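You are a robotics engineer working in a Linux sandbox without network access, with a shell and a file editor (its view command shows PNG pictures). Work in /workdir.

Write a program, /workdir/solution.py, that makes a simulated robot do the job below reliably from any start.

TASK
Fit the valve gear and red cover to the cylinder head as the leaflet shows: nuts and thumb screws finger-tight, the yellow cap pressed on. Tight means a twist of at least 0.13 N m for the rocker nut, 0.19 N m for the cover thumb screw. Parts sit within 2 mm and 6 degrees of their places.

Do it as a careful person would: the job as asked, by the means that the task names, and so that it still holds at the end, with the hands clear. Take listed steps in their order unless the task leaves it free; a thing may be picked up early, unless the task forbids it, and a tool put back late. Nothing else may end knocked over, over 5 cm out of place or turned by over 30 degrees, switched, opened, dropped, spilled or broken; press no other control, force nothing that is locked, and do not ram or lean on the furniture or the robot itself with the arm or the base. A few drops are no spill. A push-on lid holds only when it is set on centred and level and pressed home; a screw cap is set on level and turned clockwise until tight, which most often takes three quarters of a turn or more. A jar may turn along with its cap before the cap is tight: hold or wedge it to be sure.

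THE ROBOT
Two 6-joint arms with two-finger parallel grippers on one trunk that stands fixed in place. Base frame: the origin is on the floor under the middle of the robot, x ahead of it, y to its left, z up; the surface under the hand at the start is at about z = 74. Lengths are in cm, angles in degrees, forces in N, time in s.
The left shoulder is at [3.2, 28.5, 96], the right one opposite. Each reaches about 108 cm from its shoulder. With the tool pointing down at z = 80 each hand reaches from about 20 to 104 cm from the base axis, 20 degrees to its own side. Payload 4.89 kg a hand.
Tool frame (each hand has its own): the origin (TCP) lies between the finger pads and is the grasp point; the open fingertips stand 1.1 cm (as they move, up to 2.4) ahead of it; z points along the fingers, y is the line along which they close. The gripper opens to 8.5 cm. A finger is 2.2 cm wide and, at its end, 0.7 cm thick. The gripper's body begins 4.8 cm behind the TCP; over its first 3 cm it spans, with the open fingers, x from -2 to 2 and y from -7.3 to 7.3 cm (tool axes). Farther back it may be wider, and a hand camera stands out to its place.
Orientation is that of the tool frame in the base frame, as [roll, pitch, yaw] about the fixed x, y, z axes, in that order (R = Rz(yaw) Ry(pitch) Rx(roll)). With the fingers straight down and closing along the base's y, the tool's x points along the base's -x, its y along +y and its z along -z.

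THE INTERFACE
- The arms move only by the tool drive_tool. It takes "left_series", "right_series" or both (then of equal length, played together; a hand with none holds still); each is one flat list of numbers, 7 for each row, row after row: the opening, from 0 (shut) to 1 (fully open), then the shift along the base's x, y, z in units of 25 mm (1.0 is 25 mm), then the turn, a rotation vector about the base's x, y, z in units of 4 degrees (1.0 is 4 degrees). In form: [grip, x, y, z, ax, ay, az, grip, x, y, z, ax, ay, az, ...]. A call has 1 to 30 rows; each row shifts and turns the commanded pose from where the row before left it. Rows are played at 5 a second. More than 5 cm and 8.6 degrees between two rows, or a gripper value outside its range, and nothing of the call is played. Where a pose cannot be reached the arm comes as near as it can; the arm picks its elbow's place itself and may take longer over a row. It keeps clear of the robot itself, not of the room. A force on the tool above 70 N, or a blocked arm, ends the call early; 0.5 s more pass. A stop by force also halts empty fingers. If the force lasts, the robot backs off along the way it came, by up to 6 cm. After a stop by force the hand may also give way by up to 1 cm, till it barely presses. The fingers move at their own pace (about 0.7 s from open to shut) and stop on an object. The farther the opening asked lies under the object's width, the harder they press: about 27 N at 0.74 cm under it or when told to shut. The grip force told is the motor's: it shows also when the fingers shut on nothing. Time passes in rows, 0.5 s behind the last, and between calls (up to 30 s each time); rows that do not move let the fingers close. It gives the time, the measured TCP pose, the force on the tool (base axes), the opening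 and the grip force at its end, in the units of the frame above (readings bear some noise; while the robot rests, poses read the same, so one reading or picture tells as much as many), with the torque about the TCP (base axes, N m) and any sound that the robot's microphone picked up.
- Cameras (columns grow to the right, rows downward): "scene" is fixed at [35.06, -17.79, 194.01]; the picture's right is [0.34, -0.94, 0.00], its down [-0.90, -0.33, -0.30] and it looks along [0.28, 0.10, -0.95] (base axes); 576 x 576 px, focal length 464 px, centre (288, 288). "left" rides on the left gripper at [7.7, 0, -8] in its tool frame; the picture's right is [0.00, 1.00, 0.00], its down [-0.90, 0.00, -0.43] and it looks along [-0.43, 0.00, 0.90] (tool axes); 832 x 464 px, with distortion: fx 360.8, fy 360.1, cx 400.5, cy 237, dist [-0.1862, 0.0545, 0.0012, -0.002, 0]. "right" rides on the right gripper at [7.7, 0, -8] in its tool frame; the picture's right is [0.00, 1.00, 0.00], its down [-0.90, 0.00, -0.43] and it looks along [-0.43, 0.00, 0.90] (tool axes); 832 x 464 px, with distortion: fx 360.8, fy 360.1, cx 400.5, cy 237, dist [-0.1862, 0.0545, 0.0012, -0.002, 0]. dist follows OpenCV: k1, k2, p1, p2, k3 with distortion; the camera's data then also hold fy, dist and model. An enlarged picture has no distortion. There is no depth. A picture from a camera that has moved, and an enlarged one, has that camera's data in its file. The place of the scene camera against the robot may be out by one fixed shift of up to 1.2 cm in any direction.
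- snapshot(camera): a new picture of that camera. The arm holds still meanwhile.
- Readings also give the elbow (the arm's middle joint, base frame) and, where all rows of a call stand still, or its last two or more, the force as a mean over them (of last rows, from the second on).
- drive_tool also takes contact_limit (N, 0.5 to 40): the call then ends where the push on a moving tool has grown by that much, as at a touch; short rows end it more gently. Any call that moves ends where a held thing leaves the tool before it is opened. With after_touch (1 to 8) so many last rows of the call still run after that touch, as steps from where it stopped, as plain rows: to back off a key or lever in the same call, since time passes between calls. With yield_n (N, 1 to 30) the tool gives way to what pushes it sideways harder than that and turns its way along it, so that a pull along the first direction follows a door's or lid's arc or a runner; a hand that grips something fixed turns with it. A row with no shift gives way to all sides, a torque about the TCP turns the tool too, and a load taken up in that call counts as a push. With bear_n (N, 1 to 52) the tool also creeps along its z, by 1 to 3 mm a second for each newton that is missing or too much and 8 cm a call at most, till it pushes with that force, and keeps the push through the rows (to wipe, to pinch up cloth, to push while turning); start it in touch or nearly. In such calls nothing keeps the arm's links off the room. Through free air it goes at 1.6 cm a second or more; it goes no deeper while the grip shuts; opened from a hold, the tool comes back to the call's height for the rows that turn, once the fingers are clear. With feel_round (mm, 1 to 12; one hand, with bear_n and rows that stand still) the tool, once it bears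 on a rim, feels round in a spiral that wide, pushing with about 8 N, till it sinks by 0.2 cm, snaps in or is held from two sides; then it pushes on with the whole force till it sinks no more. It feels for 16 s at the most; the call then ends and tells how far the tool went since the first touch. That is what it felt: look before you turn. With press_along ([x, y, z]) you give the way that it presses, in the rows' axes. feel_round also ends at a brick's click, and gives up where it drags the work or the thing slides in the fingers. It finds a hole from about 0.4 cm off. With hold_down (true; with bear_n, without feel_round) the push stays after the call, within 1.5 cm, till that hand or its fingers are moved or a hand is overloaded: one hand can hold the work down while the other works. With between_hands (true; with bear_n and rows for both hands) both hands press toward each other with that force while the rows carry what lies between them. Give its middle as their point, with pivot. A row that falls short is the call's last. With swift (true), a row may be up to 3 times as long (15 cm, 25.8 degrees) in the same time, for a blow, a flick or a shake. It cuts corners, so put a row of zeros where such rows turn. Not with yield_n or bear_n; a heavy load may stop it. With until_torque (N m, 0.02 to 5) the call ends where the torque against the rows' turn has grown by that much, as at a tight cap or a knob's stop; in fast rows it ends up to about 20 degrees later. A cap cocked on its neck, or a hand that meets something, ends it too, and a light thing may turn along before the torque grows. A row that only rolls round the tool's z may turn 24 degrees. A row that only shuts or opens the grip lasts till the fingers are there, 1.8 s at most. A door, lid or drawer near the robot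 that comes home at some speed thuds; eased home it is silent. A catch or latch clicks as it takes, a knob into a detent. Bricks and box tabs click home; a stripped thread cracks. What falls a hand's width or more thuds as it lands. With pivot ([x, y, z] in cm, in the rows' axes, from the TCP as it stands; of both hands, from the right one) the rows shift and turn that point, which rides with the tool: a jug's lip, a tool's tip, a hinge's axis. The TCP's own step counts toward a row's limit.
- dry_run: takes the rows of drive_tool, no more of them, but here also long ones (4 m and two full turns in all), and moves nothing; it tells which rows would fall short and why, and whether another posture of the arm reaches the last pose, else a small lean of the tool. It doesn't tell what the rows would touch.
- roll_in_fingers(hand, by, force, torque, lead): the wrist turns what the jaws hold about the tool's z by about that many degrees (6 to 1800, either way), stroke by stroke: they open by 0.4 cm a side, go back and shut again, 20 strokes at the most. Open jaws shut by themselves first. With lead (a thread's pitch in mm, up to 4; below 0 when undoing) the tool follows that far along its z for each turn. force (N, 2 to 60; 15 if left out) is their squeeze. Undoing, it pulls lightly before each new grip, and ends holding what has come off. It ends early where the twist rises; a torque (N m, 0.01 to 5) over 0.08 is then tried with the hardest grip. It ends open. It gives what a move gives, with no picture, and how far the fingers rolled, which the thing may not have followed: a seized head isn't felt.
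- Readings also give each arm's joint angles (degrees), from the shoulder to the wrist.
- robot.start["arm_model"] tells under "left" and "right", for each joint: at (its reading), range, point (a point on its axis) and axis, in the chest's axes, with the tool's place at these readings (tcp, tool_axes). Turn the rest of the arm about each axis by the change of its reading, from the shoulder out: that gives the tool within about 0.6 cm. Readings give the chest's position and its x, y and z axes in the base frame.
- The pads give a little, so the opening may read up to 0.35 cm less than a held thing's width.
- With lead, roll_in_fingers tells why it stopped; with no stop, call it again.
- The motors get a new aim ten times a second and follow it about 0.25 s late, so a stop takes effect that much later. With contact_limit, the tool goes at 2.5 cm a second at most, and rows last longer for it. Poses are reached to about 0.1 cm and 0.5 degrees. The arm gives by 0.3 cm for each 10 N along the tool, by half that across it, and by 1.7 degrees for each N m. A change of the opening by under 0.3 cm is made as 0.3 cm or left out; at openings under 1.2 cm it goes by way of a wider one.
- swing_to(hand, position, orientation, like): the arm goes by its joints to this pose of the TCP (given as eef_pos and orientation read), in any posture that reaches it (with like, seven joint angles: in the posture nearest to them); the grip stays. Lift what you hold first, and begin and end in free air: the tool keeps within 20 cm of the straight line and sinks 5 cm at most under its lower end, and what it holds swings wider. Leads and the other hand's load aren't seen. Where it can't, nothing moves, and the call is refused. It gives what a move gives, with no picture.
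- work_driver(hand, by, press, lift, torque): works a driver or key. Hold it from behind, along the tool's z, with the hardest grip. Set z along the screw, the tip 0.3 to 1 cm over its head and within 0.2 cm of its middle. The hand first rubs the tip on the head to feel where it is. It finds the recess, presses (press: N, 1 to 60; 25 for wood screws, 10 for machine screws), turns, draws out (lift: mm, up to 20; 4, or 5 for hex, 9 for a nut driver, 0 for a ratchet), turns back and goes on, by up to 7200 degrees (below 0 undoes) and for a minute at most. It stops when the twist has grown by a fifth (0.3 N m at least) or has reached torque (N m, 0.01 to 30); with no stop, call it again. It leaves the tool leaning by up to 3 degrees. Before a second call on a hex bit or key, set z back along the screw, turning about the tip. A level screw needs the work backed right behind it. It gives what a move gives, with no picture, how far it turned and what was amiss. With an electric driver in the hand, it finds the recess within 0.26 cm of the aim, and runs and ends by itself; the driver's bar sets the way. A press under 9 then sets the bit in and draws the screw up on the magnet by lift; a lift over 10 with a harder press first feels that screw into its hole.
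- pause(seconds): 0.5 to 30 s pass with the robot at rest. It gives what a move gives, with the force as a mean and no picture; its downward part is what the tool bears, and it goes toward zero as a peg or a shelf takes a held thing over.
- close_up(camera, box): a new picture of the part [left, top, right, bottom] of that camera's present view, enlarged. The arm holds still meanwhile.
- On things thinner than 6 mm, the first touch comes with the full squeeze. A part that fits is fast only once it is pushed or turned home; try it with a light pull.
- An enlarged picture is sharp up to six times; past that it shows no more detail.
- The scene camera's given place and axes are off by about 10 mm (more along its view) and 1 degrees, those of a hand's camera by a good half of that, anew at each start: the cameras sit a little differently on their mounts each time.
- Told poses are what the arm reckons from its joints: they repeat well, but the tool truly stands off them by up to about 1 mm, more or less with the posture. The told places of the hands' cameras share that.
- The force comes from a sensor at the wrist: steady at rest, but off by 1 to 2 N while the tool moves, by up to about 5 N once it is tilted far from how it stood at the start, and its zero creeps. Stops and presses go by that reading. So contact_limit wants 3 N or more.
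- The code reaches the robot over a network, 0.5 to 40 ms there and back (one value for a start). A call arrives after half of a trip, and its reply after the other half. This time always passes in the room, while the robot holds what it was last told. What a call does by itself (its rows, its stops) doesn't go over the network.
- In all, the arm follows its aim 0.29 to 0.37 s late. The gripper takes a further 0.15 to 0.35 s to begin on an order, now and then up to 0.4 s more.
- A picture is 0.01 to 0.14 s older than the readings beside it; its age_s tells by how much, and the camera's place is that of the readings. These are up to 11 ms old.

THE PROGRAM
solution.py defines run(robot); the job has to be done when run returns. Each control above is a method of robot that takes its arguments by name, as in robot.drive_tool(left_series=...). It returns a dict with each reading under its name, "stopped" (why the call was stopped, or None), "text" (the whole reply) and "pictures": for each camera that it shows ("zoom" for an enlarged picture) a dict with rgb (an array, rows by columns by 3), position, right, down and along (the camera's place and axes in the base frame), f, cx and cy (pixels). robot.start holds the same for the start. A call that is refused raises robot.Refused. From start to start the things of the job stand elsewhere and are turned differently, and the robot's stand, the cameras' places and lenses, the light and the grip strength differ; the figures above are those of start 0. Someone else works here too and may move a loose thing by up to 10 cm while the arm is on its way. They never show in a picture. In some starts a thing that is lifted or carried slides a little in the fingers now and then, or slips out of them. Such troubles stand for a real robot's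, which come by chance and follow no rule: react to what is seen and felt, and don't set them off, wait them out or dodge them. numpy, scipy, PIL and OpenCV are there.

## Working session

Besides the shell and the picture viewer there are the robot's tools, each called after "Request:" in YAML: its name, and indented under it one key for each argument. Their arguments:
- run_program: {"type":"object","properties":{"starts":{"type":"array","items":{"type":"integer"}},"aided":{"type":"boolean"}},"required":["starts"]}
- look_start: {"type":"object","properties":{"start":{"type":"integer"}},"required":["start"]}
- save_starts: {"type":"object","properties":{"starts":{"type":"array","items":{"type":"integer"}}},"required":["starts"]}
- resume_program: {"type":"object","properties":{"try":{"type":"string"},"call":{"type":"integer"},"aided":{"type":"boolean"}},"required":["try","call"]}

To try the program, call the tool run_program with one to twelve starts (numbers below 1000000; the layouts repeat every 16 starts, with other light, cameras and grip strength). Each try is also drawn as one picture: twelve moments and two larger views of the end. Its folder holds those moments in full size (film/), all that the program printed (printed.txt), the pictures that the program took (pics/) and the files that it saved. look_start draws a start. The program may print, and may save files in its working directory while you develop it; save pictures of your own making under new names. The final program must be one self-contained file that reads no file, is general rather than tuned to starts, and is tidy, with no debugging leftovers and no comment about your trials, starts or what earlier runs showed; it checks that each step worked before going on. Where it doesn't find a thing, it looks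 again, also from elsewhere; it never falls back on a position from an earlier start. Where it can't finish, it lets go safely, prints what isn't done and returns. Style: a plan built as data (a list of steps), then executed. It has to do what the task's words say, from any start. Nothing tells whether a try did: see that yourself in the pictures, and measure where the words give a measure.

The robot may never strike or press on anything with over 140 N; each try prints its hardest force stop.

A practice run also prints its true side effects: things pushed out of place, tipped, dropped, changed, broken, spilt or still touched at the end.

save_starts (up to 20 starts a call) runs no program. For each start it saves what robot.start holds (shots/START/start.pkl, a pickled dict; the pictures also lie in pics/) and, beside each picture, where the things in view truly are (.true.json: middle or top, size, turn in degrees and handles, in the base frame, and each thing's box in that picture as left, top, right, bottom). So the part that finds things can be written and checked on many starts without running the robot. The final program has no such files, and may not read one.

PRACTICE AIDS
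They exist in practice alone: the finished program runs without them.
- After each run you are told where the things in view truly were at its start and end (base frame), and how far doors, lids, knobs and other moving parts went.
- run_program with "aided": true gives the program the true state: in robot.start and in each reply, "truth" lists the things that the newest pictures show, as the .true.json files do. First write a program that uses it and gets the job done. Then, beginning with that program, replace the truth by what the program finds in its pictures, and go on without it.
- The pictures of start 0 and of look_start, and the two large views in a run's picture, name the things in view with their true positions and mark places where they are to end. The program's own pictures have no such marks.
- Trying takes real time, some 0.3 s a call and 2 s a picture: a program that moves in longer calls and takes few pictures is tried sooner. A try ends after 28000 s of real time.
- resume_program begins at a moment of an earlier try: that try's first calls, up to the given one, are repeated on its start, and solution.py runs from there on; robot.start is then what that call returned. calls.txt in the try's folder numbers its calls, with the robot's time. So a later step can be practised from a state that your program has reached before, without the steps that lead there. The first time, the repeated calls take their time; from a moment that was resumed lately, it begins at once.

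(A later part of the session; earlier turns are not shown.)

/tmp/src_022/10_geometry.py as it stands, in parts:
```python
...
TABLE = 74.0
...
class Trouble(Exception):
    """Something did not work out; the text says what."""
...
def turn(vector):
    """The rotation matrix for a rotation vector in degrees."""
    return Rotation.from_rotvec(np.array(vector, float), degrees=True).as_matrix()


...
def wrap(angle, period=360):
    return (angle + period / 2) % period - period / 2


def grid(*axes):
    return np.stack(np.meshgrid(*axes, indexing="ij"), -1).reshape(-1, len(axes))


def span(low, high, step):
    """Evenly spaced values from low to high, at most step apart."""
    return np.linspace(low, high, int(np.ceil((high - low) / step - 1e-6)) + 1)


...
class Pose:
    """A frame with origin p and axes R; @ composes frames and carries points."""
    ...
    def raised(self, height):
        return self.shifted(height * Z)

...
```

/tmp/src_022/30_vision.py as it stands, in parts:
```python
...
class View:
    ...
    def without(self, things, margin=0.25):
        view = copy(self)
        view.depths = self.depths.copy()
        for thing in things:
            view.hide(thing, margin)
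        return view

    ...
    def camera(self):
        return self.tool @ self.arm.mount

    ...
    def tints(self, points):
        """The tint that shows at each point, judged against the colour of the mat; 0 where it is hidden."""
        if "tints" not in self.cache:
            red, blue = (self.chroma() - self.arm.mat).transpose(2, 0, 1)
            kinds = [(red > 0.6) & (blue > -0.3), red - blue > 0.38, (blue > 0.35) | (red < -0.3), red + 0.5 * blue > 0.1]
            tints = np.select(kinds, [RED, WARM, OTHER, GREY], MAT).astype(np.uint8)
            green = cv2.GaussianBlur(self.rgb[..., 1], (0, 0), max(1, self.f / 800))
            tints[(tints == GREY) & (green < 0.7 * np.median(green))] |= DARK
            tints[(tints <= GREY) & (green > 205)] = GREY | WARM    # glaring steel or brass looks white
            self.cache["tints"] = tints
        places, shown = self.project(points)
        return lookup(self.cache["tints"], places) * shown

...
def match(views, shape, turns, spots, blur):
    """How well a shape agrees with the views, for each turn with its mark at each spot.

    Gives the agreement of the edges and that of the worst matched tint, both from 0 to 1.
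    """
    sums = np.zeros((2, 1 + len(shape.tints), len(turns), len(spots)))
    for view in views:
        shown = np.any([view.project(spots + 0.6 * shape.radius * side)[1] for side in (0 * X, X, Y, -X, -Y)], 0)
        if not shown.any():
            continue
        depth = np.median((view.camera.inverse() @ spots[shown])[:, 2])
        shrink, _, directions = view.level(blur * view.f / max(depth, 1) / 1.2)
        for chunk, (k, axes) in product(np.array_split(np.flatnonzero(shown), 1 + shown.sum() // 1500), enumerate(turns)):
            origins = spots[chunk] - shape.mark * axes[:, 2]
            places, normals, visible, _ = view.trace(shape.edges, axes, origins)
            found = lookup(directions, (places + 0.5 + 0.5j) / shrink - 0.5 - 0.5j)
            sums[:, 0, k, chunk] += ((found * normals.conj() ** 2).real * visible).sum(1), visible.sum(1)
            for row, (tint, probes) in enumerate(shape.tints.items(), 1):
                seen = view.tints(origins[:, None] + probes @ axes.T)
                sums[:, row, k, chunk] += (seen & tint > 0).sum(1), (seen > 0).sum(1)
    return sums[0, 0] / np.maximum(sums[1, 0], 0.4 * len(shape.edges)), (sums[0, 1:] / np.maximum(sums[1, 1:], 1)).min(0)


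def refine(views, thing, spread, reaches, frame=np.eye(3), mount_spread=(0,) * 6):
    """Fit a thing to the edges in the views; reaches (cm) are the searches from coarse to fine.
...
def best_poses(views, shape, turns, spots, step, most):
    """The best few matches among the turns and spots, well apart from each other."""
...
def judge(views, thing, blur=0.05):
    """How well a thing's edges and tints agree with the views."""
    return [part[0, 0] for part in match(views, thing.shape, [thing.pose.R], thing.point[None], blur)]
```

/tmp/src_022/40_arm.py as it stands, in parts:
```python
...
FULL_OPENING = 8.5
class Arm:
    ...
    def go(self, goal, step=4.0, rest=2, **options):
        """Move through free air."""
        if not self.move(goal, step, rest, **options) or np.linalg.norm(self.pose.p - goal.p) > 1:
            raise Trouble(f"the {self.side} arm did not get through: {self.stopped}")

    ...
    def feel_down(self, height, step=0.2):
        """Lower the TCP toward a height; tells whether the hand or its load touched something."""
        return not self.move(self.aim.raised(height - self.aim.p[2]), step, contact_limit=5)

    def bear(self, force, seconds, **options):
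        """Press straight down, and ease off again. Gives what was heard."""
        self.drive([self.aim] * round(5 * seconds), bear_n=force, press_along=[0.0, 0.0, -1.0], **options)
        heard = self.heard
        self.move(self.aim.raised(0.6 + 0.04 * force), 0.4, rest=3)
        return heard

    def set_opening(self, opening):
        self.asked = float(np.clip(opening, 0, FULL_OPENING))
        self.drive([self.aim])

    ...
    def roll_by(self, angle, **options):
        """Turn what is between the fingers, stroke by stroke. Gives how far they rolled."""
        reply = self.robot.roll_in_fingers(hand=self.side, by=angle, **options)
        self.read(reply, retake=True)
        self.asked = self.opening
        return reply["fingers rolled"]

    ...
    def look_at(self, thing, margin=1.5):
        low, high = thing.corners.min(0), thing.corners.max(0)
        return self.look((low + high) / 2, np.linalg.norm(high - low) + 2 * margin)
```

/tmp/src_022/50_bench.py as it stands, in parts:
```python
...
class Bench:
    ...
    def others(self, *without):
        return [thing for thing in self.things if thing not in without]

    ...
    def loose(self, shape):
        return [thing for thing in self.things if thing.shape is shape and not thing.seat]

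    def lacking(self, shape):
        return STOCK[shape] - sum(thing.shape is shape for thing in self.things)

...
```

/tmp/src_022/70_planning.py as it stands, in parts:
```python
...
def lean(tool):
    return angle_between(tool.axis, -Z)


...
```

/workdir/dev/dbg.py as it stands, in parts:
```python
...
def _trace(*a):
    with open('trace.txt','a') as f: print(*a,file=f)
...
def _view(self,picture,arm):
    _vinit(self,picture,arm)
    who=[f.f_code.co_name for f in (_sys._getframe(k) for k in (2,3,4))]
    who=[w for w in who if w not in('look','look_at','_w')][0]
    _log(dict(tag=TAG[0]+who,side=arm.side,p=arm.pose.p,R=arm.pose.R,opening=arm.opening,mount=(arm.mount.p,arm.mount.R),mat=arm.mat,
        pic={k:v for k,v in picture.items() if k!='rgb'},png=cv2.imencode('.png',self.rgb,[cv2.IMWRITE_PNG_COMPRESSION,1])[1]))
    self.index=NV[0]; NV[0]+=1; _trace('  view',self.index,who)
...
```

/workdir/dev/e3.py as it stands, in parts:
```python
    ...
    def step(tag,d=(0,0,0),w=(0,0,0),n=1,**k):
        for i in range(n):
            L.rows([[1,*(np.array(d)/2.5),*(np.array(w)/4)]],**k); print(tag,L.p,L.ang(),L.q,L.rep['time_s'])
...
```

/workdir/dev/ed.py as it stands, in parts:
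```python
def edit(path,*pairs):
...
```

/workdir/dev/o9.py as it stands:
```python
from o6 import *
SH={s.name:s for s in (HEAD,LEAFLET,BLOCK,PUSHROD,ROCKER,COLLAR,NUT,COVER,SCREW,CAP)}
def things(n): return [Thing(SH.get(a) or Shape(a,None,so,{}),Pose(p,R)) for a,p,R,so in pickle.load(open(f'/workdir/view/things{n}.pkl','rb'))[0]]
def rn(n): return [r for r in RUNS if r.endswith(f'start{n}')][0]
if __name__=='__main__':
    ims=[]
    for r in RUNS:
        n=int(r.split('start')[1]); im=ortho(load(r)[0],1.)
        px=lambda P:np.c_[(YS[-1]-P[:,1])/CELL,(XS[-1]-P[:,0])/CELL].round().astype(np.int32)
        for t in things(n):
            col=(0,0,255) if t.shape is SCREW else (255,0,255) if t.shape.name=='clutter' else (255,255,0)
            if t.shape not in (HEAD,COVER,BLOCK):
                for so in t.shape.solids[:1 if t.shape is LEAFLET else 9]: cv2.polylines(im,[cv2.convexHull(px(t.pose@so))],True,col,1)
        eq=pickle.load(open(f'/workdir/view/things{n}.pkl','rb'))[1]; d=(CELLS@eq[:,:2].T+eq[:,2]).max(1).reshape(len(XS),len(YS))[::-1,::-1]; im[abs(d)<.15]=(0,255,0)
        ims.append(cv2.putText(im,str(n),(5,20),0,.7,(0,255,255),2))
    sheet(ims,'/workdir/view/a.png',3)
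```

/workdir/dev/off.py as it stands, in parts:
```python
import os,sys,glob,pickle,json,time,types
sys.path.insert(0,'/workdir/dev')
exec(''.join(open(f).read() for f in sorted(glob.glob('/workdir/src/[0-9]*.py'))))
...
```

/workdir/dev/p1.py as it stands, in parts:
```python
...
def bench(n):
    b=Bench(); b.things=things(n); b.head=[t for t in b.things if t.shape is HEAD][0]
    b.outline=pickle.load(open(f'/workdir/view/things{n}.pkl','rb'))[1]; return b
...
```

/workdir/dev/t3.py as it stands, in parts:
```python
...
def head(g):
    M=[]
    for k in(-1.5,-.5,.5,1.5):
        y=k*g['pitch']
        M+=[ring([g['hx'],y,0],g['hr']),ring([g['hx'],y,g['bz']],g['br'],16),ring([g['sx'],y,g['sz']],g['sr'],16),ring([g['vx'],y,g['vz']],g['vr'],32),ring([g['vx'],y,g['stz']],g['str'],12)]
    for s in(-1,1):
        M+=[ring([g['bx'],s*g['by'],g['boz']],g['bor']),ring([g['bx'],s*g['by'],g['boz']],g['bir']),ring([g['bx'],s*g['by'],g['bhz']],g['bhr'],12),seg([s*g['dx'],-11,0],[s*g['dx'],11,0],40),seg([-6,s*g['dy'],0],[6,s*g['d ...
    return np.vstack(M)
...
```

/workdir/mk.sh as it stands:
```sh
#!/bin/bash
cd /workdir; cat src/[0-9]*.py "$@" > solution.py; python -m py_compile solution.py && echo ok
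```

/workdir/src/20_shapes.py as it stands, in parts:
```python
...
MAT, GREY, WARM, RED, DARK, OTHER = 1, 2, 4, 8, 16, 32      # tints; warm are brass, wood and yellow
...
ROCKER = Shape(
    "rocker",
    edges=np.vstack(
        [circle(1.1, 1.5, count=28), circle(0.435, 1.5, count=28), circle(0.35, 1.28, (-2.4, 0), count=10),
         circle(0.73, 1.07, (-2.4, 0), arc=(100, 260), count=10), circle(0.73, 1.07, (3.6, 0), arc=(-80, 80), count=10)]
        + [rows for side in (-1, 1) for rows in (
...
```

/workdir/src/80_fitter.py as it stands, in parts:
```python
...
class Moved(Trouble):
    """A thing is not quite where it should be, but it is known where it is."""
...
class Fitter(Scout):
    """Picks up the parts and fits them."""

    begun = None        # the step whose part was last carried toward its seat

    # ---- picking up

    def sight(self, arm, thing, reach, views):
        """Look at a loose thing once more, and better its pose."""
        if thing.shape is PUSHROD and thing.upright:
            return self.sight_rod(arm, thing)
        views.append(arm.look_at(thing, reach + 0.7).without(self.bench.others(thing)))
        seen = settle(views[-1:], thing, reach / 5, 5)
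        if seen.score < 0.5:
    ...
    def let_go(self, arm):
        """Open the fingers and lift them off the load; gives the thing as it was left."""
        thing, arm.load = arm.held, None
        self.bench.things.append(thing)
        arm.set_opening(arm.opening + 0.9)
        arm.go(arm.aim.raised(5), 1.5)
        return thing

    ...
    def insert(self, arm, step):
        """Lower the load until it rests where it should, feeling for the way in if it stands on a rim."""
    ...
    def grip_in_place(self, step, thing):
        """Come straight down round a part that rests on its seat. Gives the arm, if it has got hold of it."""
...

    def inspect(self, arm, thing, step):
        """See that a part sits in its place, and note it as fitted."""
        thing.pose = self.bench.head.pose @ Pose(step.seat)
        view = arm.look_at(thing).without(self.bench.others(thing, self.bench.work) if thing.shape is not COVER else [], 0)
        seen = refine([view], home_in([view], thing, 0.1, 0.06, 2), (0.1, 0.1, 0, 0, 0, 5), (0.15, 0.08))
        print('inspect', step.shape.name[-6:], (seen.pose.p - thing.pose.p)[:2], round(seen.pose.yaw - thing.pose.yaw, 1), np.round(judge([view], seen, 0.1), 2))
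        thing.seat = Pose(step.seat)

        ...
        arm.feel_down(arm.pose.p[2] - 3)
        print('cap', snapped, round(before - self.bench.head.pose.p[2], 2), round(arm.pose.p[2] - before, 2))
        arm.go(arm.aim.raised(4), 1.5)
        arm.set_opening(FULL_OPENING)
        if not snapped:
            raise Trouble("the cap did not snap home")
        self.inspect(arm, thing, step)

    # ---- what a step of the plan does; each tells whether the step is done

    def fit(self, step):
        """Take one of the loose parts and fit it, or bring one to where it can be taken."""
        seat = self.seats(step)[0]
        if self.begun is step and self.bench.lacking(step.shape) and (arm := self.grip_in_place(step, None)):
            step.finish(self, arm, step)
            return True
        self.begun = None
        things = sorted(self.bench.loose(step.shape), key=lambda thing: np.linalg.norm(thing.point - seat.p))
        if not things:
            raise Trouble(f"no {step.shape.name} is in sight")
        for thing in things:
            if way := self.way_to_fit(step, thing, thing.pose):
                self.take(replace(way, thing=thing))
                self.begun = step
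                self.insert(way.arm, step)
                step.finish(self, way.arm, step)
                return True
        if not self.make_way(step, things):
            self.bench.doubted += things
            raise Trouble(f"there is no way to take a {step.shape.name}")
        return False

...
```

View /workdir/view/a.png

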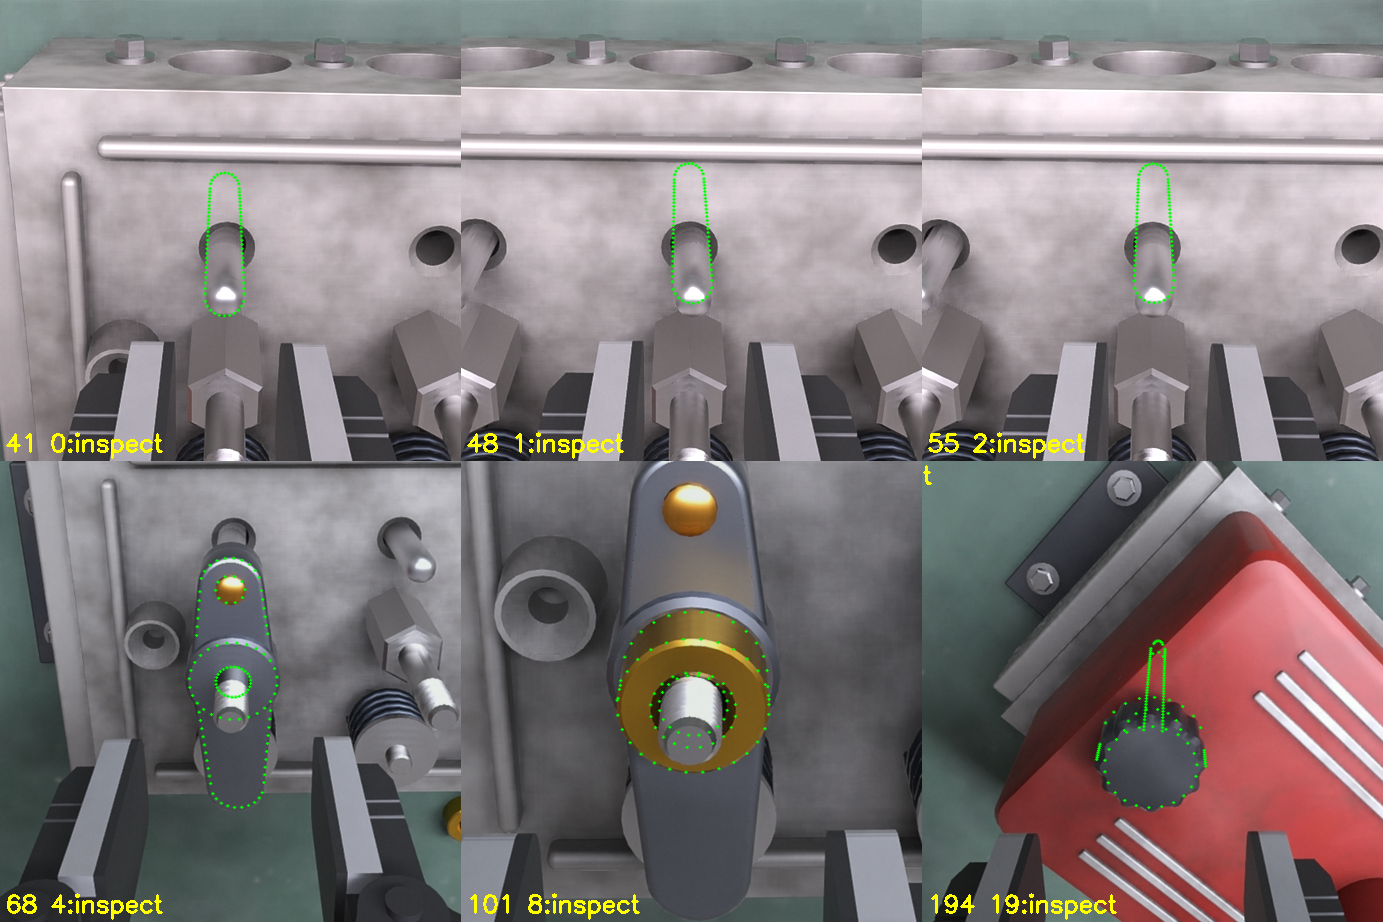

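```bash
cd /workdir/dev; cat > /tmp/e.py <<'E'
import sys; sys.path.insert(0,'/workdir/dev')
from ed import edit
edit('/workdir/src/30_vision.py',
("""            tints[(tints == GREY) & (green < 0.7 * np.median(green))] |= DARK
""","""            dim = np.interp(self.camera.p[2] - TABLE, (22, 30), (1.3, 0.7))     # from close by, black shows its gloss
            tints[(tints == GREY) & (green < dim * np.median(green))] |= DARK
"""),
("for side in (0 * X, X, Y, -X, -Y)], 0)","for side in (0 * X, X, Y, Z, -X, -Y)], 0)"))
edit('/workdir/src/80_fitter.py',
("""    begun = None        # the step whose part was last carried toward its seat
""","""    begun = None                    # the step whose part was last carried toward its seat
    rolled, snapped = 0, False      # how far that part has been turned, and whether it was heard to snap
"""),
(("    def inspect(self, arm, thing, step):","    # ---- what a step of the plan does"),'''    def inspect(self, arm, thing, step, felt=False):
        """See that a part sits in its place, and note it as fitted; one that was felt there need not show well."""
        thing.pose = self.bench.head.pose @ Pose(step.seat)
        view = arm.look_at(thing).without(self.bench.others(thing), 0)
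        turns = [turn(yaw * Z) @ thing.pose.R for yaw in span(-30, 30, 2)]
        seen = best_poses([view], thing.shape, turns, thing.point + grid(*[(-0.1, 0, 0.1)] * 2, [0]), 0.15, 1)[0]
        seen = refine([view], seen, (0.05, 0.05, 0, 0, 0, 2), (0.12, 0.08))
        shows = judge([view], seen, 0.1)[0] > 0.4 * thing.shape.fair
        if shows and thing.shape is ROCKER and abs(wrap(seen.pose.yaw - thing.pose.yaw)) > 4:
            thing.pose = seen.pose
            raise Moved("the rocker sits askew")
        if not (shows or felt):
            raise Trouble(f"the {step.shape.name} does not show in its place")
        thing.seat = Pose(step.seat)

    # ---- the ways to finish a part that the hand holds on its seat; each gives the arm and the part

    def leave(self, arm, step):
        return arm, self.let_go(arm)

    def tighten(self, arm, step):
        """Roll the part between the fingers until it has run down its thread and is tight."""
        if lean(arm.pose) > 3 and not (arm := self.grip_in_place(step, self.let_go(arm))):
            raise Trouble(f"the {step.shape.name} does not stand in its hole")
        thing, arm.load = arm.held, None
        self.bench.things.append(thing)
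        for _ in range(3):
            self.rolled += arm.roll_by(1800, torque=step.twist, lead=step.lead)
            if tight := "twist" in arm.stopped and self.rolled > 1440:
                break
        arm.go(arm.aim.raised(5), 1.5)
        if not tight:
            raise Trouble(f"the {step.shape.name} does not run down tight")
        return arm, thing

    def press(self, arm, step):
        """Push the cap with the shut fingertips until it snaps home."""
        thing = self.let_go(arm)
        arm.set_opening(0)
        arm.feel_down(arm.pose.p[2] - 5)
        self.snapped = self.snapped or any("snap" in arm.bear(force, 3) for force in (32, 48))
        arm.go(arm.aim.raised(4), 1.5)
        arm.set_opening(FULL_OPENING)
        if not self.snapped:
            raise Trouble("the cap did not snap home")
        return arm, thing

    # ---- what a step of the plan does'''),
("""        if self.begun is step and self.bench.lacking(step.shape) and (arm := self.grip_in_place(step, None)):
            step.finish(self, arm, step)
            return True
        self.begun = None
        things = sorted(self.bench.loose(step.shape), key=lambda thing: np.linalg.norm(thing.point - seat.p))
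""","""        if self.begun is step and (arm := self.grip_in_place(step, None)):
            self.inspect(*step.finish(self, arm, step), step, felt=True)
            return True
        self.begun, self.rolled, self.snapped = None, 0, False
        things = sorted(self.bench.loose(step.shape), key=lambda thing: np.linalg.norm(thing.point - seat.p))
"""),
("""                step.finish(self, way.arm, step)
""","""                self.inspect(*step.finish(self, way.arm, step), step)
"""),
("""            thing.pose = seen.pose
            raise Moved("the rocker sits askew")""","""            thing.pose, self.begun = seen.pose, None
            raise Moved("the rocker sits askew")"""))
E
cat ed.py; python /tmp/e.py; grep -n "what a step" /workdir/src/80_fitter.py
cd ../runs; for d in 019_start1 019_start14 019_start4 020_start1 022_start42; do echo == $d; grep -a -B9 "left the tool" $d/trace.txt | grep -a "^[0-9]" | sed -e 's/ F \[.*\] w/ w/' -e 's/drive //' | cut -c1-150 | tail -5; done
```

```text
def edit(path,*pairs):
    path='/workdir/'+path; s=open(path).read()
    for a,b in pairs:
        if isinstance(a,tuple):
            i=s.index(a[0]); j=s.index(a[1],i) if a[1] else len(s); s=s[:i]+b+s[j:]
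        else:
            assert s.count(a)==1,(path,a,s.count(a)); s=s.replace(a,b)
    open(path,'w').write(s)
232:    # ---- what a step of the plan does; each tells whether the step is done
== 019_start1
144 r 2 [0. 0. 0.]  -> [63.94, -44.52, 86.4] [-179.8, -0.1, 150.9] w 4.19  t 256.9
145 r 9 [ 0.   0.  -2.5] {'contact_limit': 5} -> [63.94, -44.54, 83.9] [-179.8, -0.1, 150.9] w 4.19  t 259.4
146 r 2 [0. 0. 0.]  -> [63.93, -44.54, 83.89] [-179.8, -0.1, 150.9] w 4.19  t 260.5
148 r 1 [0. 0. 0.]  -> [63.93, -44.54, 83.9] [-179.8, -0.1, 150.9] w 3.39  t 262.2
149 r 6 [0. 0. 6.]  -> [63.92, -44.5, 89.89] [-179.8, 0.0, 150.9] w 0.0 stopped in row 5 (right hand): the held thing left the tool; t 263.6
== 019_start14
168 l 9 [ 0.   0.1 -2.5] {'contact_limit': 5} -> [57.54, 24.88, 77.25] [-179.6, -46.4, 21.8] w 3.64  t 311.2
169 l 2 [0. 0. 0.]  -> [57.53, 24.88, 77.25] [-179.6, -46.4, 21.8] w 3.64  t 312.3
171 l 1 [0. 0. 0.]  -> [57.55, 24.97, 77.25] [-179.6, -46.4, 21.8] w 2.64  t 313.8
172 l 6 [0. 0. 6.]  -> [57.55, 24.91, 83.2] [-179.6, -46.4, 21.8] w 2.64  t 315.6
174 l 9 [ 0.   0.  19.6]  -> [57.5, 24.92, 96.76] [-179.6, -46.4, 21.8] w 0.0 stopped in row 5 (left hand): the held thing left the tool;  t 318.6
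== 019_start4
221 l 5 [0. 0. 0.] {'bear_n': 8, 'press_along': [0.0, 0.0, -1.0], 'feel_round': 3} -> [59.07, -1.29, 96.84] [-178.6, 34.3, 151.4] w 2.65  t 421.4
222 l 30 [ 0.  0. -6.] {'contact_limit': 5} -> [59.07, -1.28, 96.85] [-178.7, 34.1, 151.7] w 2.65 stopped in row 3 (left hand): the force on the tool 
223 l 6 [0. 0. 2.]  -> [59.05, -1.22, 98.81] [-178.7, 33.4, 152.3] w 2.65  t 424.5
224 l 3 [0. 0. 2.]  -> [59.05, -1.21, 100.81] [-178.7, 33.4, 152.3] w 2.65  t 425.9
225 l 24 [  2.8 -18.9   0. ]  -> [61.69, -18.39, 100.86] [164.1, -43.4, 49.9] w 0.0 stopped in row 21 (left hand): the held thing left the tool; t 430
== 020_start1
== 022_start42
682 r 1 [0. 0. 0.]  -> [58.12, -36.85, 76.69] [-179.6, -38.1, 89.7] w 2.65  t 1841.6
683 r 3 [0. 0. 4.]  -> [58.18, -36.91, 80.71] [-179.6, -38.1, 89.7] w 2.65  t 1842.9
684 r 9 [ 0.   0.  18.1]  -> [58.16, -36.92, 98.9] [-179.6, -38.1, 89.7] w 2.65  t 1845.5
685 r 3 [ 0.   0.  -0.1]  -> [58.14, -36.91, 98.79] [-179.6, -38.1, 89.7] w 2.65  t 1846.8
686 r 24 [12.8 19.1  0. ]  -> [65.04, -26.7, 98.81] [147.0, 7.4, 148.9] w 0.0 stopped in row 12 (right hand): the held thing left the tool heard: thudTraceback (most recent call last):
  File "/tmp/e.py", line 3, in <module>
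    edit('/workdir/src/30_vision.py',
    ~~~~^^^^^^^^^^^^^^^^^^^^^^^^^^^^^
    ("""            tints[(tints == GREY) & (green < 0.7 * np.median(green))] |= DARK
    ^^^^^^^^^^^^^^^^^^^^^^^^^^^^^^^^^^^^^^^^^^^^^^^^^^^^^^^^^^^^^^^^^^^^^^^^^^^^^^^^^
    ...<2 lines>...
    """),
    ^^^^^
    ("for side in (0 * X, X, Y, -X, -Y)], 0)","for side in (0 * X, X, Y, Z, -X, -Y)], 0)"))
    ^^^^^^^^^^^^^^^^^^^^^^^^^^^^^^^^^^^^^^^^^^^^^^^^^^^^^^^^^^^^^^^^^^^^^^^^^^^^^^^^^^^^^^^
  File "/workdir/dev/ed.py", line 2, in edit
    path='/workdir/'+path; s=open(path).read()
                             ~~~~^^^^^^
FileNotFoundError: [Errno 2] No such file or directory: '/workdir//workdir/src/30_vision.py'
```

```bash
cd /workdir/dev; sed -i "s#'/workdir/src/#'src/#; s/^    # ---- what a step of the plan does'''),/'''),/" /tmp/e.py; python /tmp/e.py; sed -n 225,240p ../src/80_fitter.py
cat >> dbg.py <<'E'
_ins=Fitter.inspect
def _inspect(self,arm,thing,step,felt=False):
    try: return _ins(self,arm,thing,step,felt)
    finally: _trace('   inspected',step.shape.name,'rolled',self.rolled,'felt',felt)
Fitter.inspect=_inspect
E
sed -i "s/if w not in('look','look_at','_w')/if w not in('look','look_at','_w','_inspect')/" dbg.py; cd ..; ./mk.sh dev/dbg.py; cat dev/p1.py | head -40
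```

```text
    def press(self, arm, step):
        """Push the cap with the shut fingertips until it snaps home."""
        thing = self.let_go(arm)
        arm.set_opening(0)
        arm.feel_down(arm.pose.p[2] - 5)
        self.snapped = self.snapped or any("snap" in arm.bear(force, 3) for force in (32, 48))
        arm.go(arm.aim.raised(4), 1.5)
        arm.set_opening(FULL_OPENING)
        if not self.snapped:
            raise Trouble("the cap did not snap home")
        return arm, thing

    # ---- what a step of the plan does; each tells whether the step is done

    def fit(self, step):
        """Take one of the loose parts and fit it, or bring one to where it can be taken."""
ok
from o9 import *
def bench(n):
    b=Bench(); b.things=things(n); b.head=[t for t in b.things if t.shape is HEAD][0]
    b.outline=pickle.load(open(f'/workdir/view/things{n}.pkl','rb'))[1]; return b
class Dry(Fitter):
    def take(s,way):
        s.way=way; t=way.thing; arm=way.arm; arm.aim=arm.pose=way.tool.raised(4); s.bench.things.remove(t)
        arm.load=t.moved(way.load); arm.pinch=way.pinch; arm.opening=way.pinch.width; arm.asked=0
        s.msg=f'{t.shape.name:12s} {t.point.round(1)} {arm.side[0]} lean {lean(way.tool):.0f} roll {arm.roll(way.tool):.0f} pinch {way.pinch.width} {way.pinch.skew} at {arm.load.pose@(way.pinch.height*Z)}'
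    def put(s,arm,goal,h):
        tool=goal@arm.load.pose.inverse(); st=s.route(arm,tool.raised(h)); t=arm.load.moved(goal); s.bench.things.append(t); arm.load=None
        s.msg+=f' -> lean {lean(tool):.0f} up {st[1].p[2]:.0f}'; return t
    def set_aside(s,arm,poses):
        goal=best_placing(arm,arm.load.pose,arm.pinch,hovering(arm.load.shape,poses),75,s.bench.obstacles())[1]
        s.put(arm,goal.raised(-.3),2.8); print('RELAY',s.msg,goal.p.round(),f'{time.time()-s.t0:.1f}s')
    def insert(s,arm,step):
        goal=best_placing(arm,arm.load.pose,arm.pinch,s.seats(step),step.steepest+12,s.bench.obstacles())[1]
        t=s.put(arm,goal,step.entry-step.proud+1.6); t.seat=Pose(step.seat); s.bench.place_work(s.bench.head.pose)
        if lean(s.way.tool)>1 or time.time()-s.t0>4: print('     ',s.msg,f'{time.time()-s.t0:.1f}s')
if __name__=='__main__':
  for n in map(int,sys.argv[1:]):
    f=Dry(Fake(n)); f.bench=bench(n); print('==',n,f.bench.head.pose.p,flush=True)
    for step in PLAN:
        step=replace(step,finish=lambda *a:0)
        try:
            for k in range(4):
                f.begun=None
                f.t0=time.time()
                if step.do(f,step): break
            else: print('LOOP',step.shape.name)
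        except Trouble as e:
            print('FAIL',e,[t.point.round(1) for t in f.bench.loose(step.shape)],f'{time.time()-f.t0:.1f}s')
            for a in f.arms: a.load=None
```

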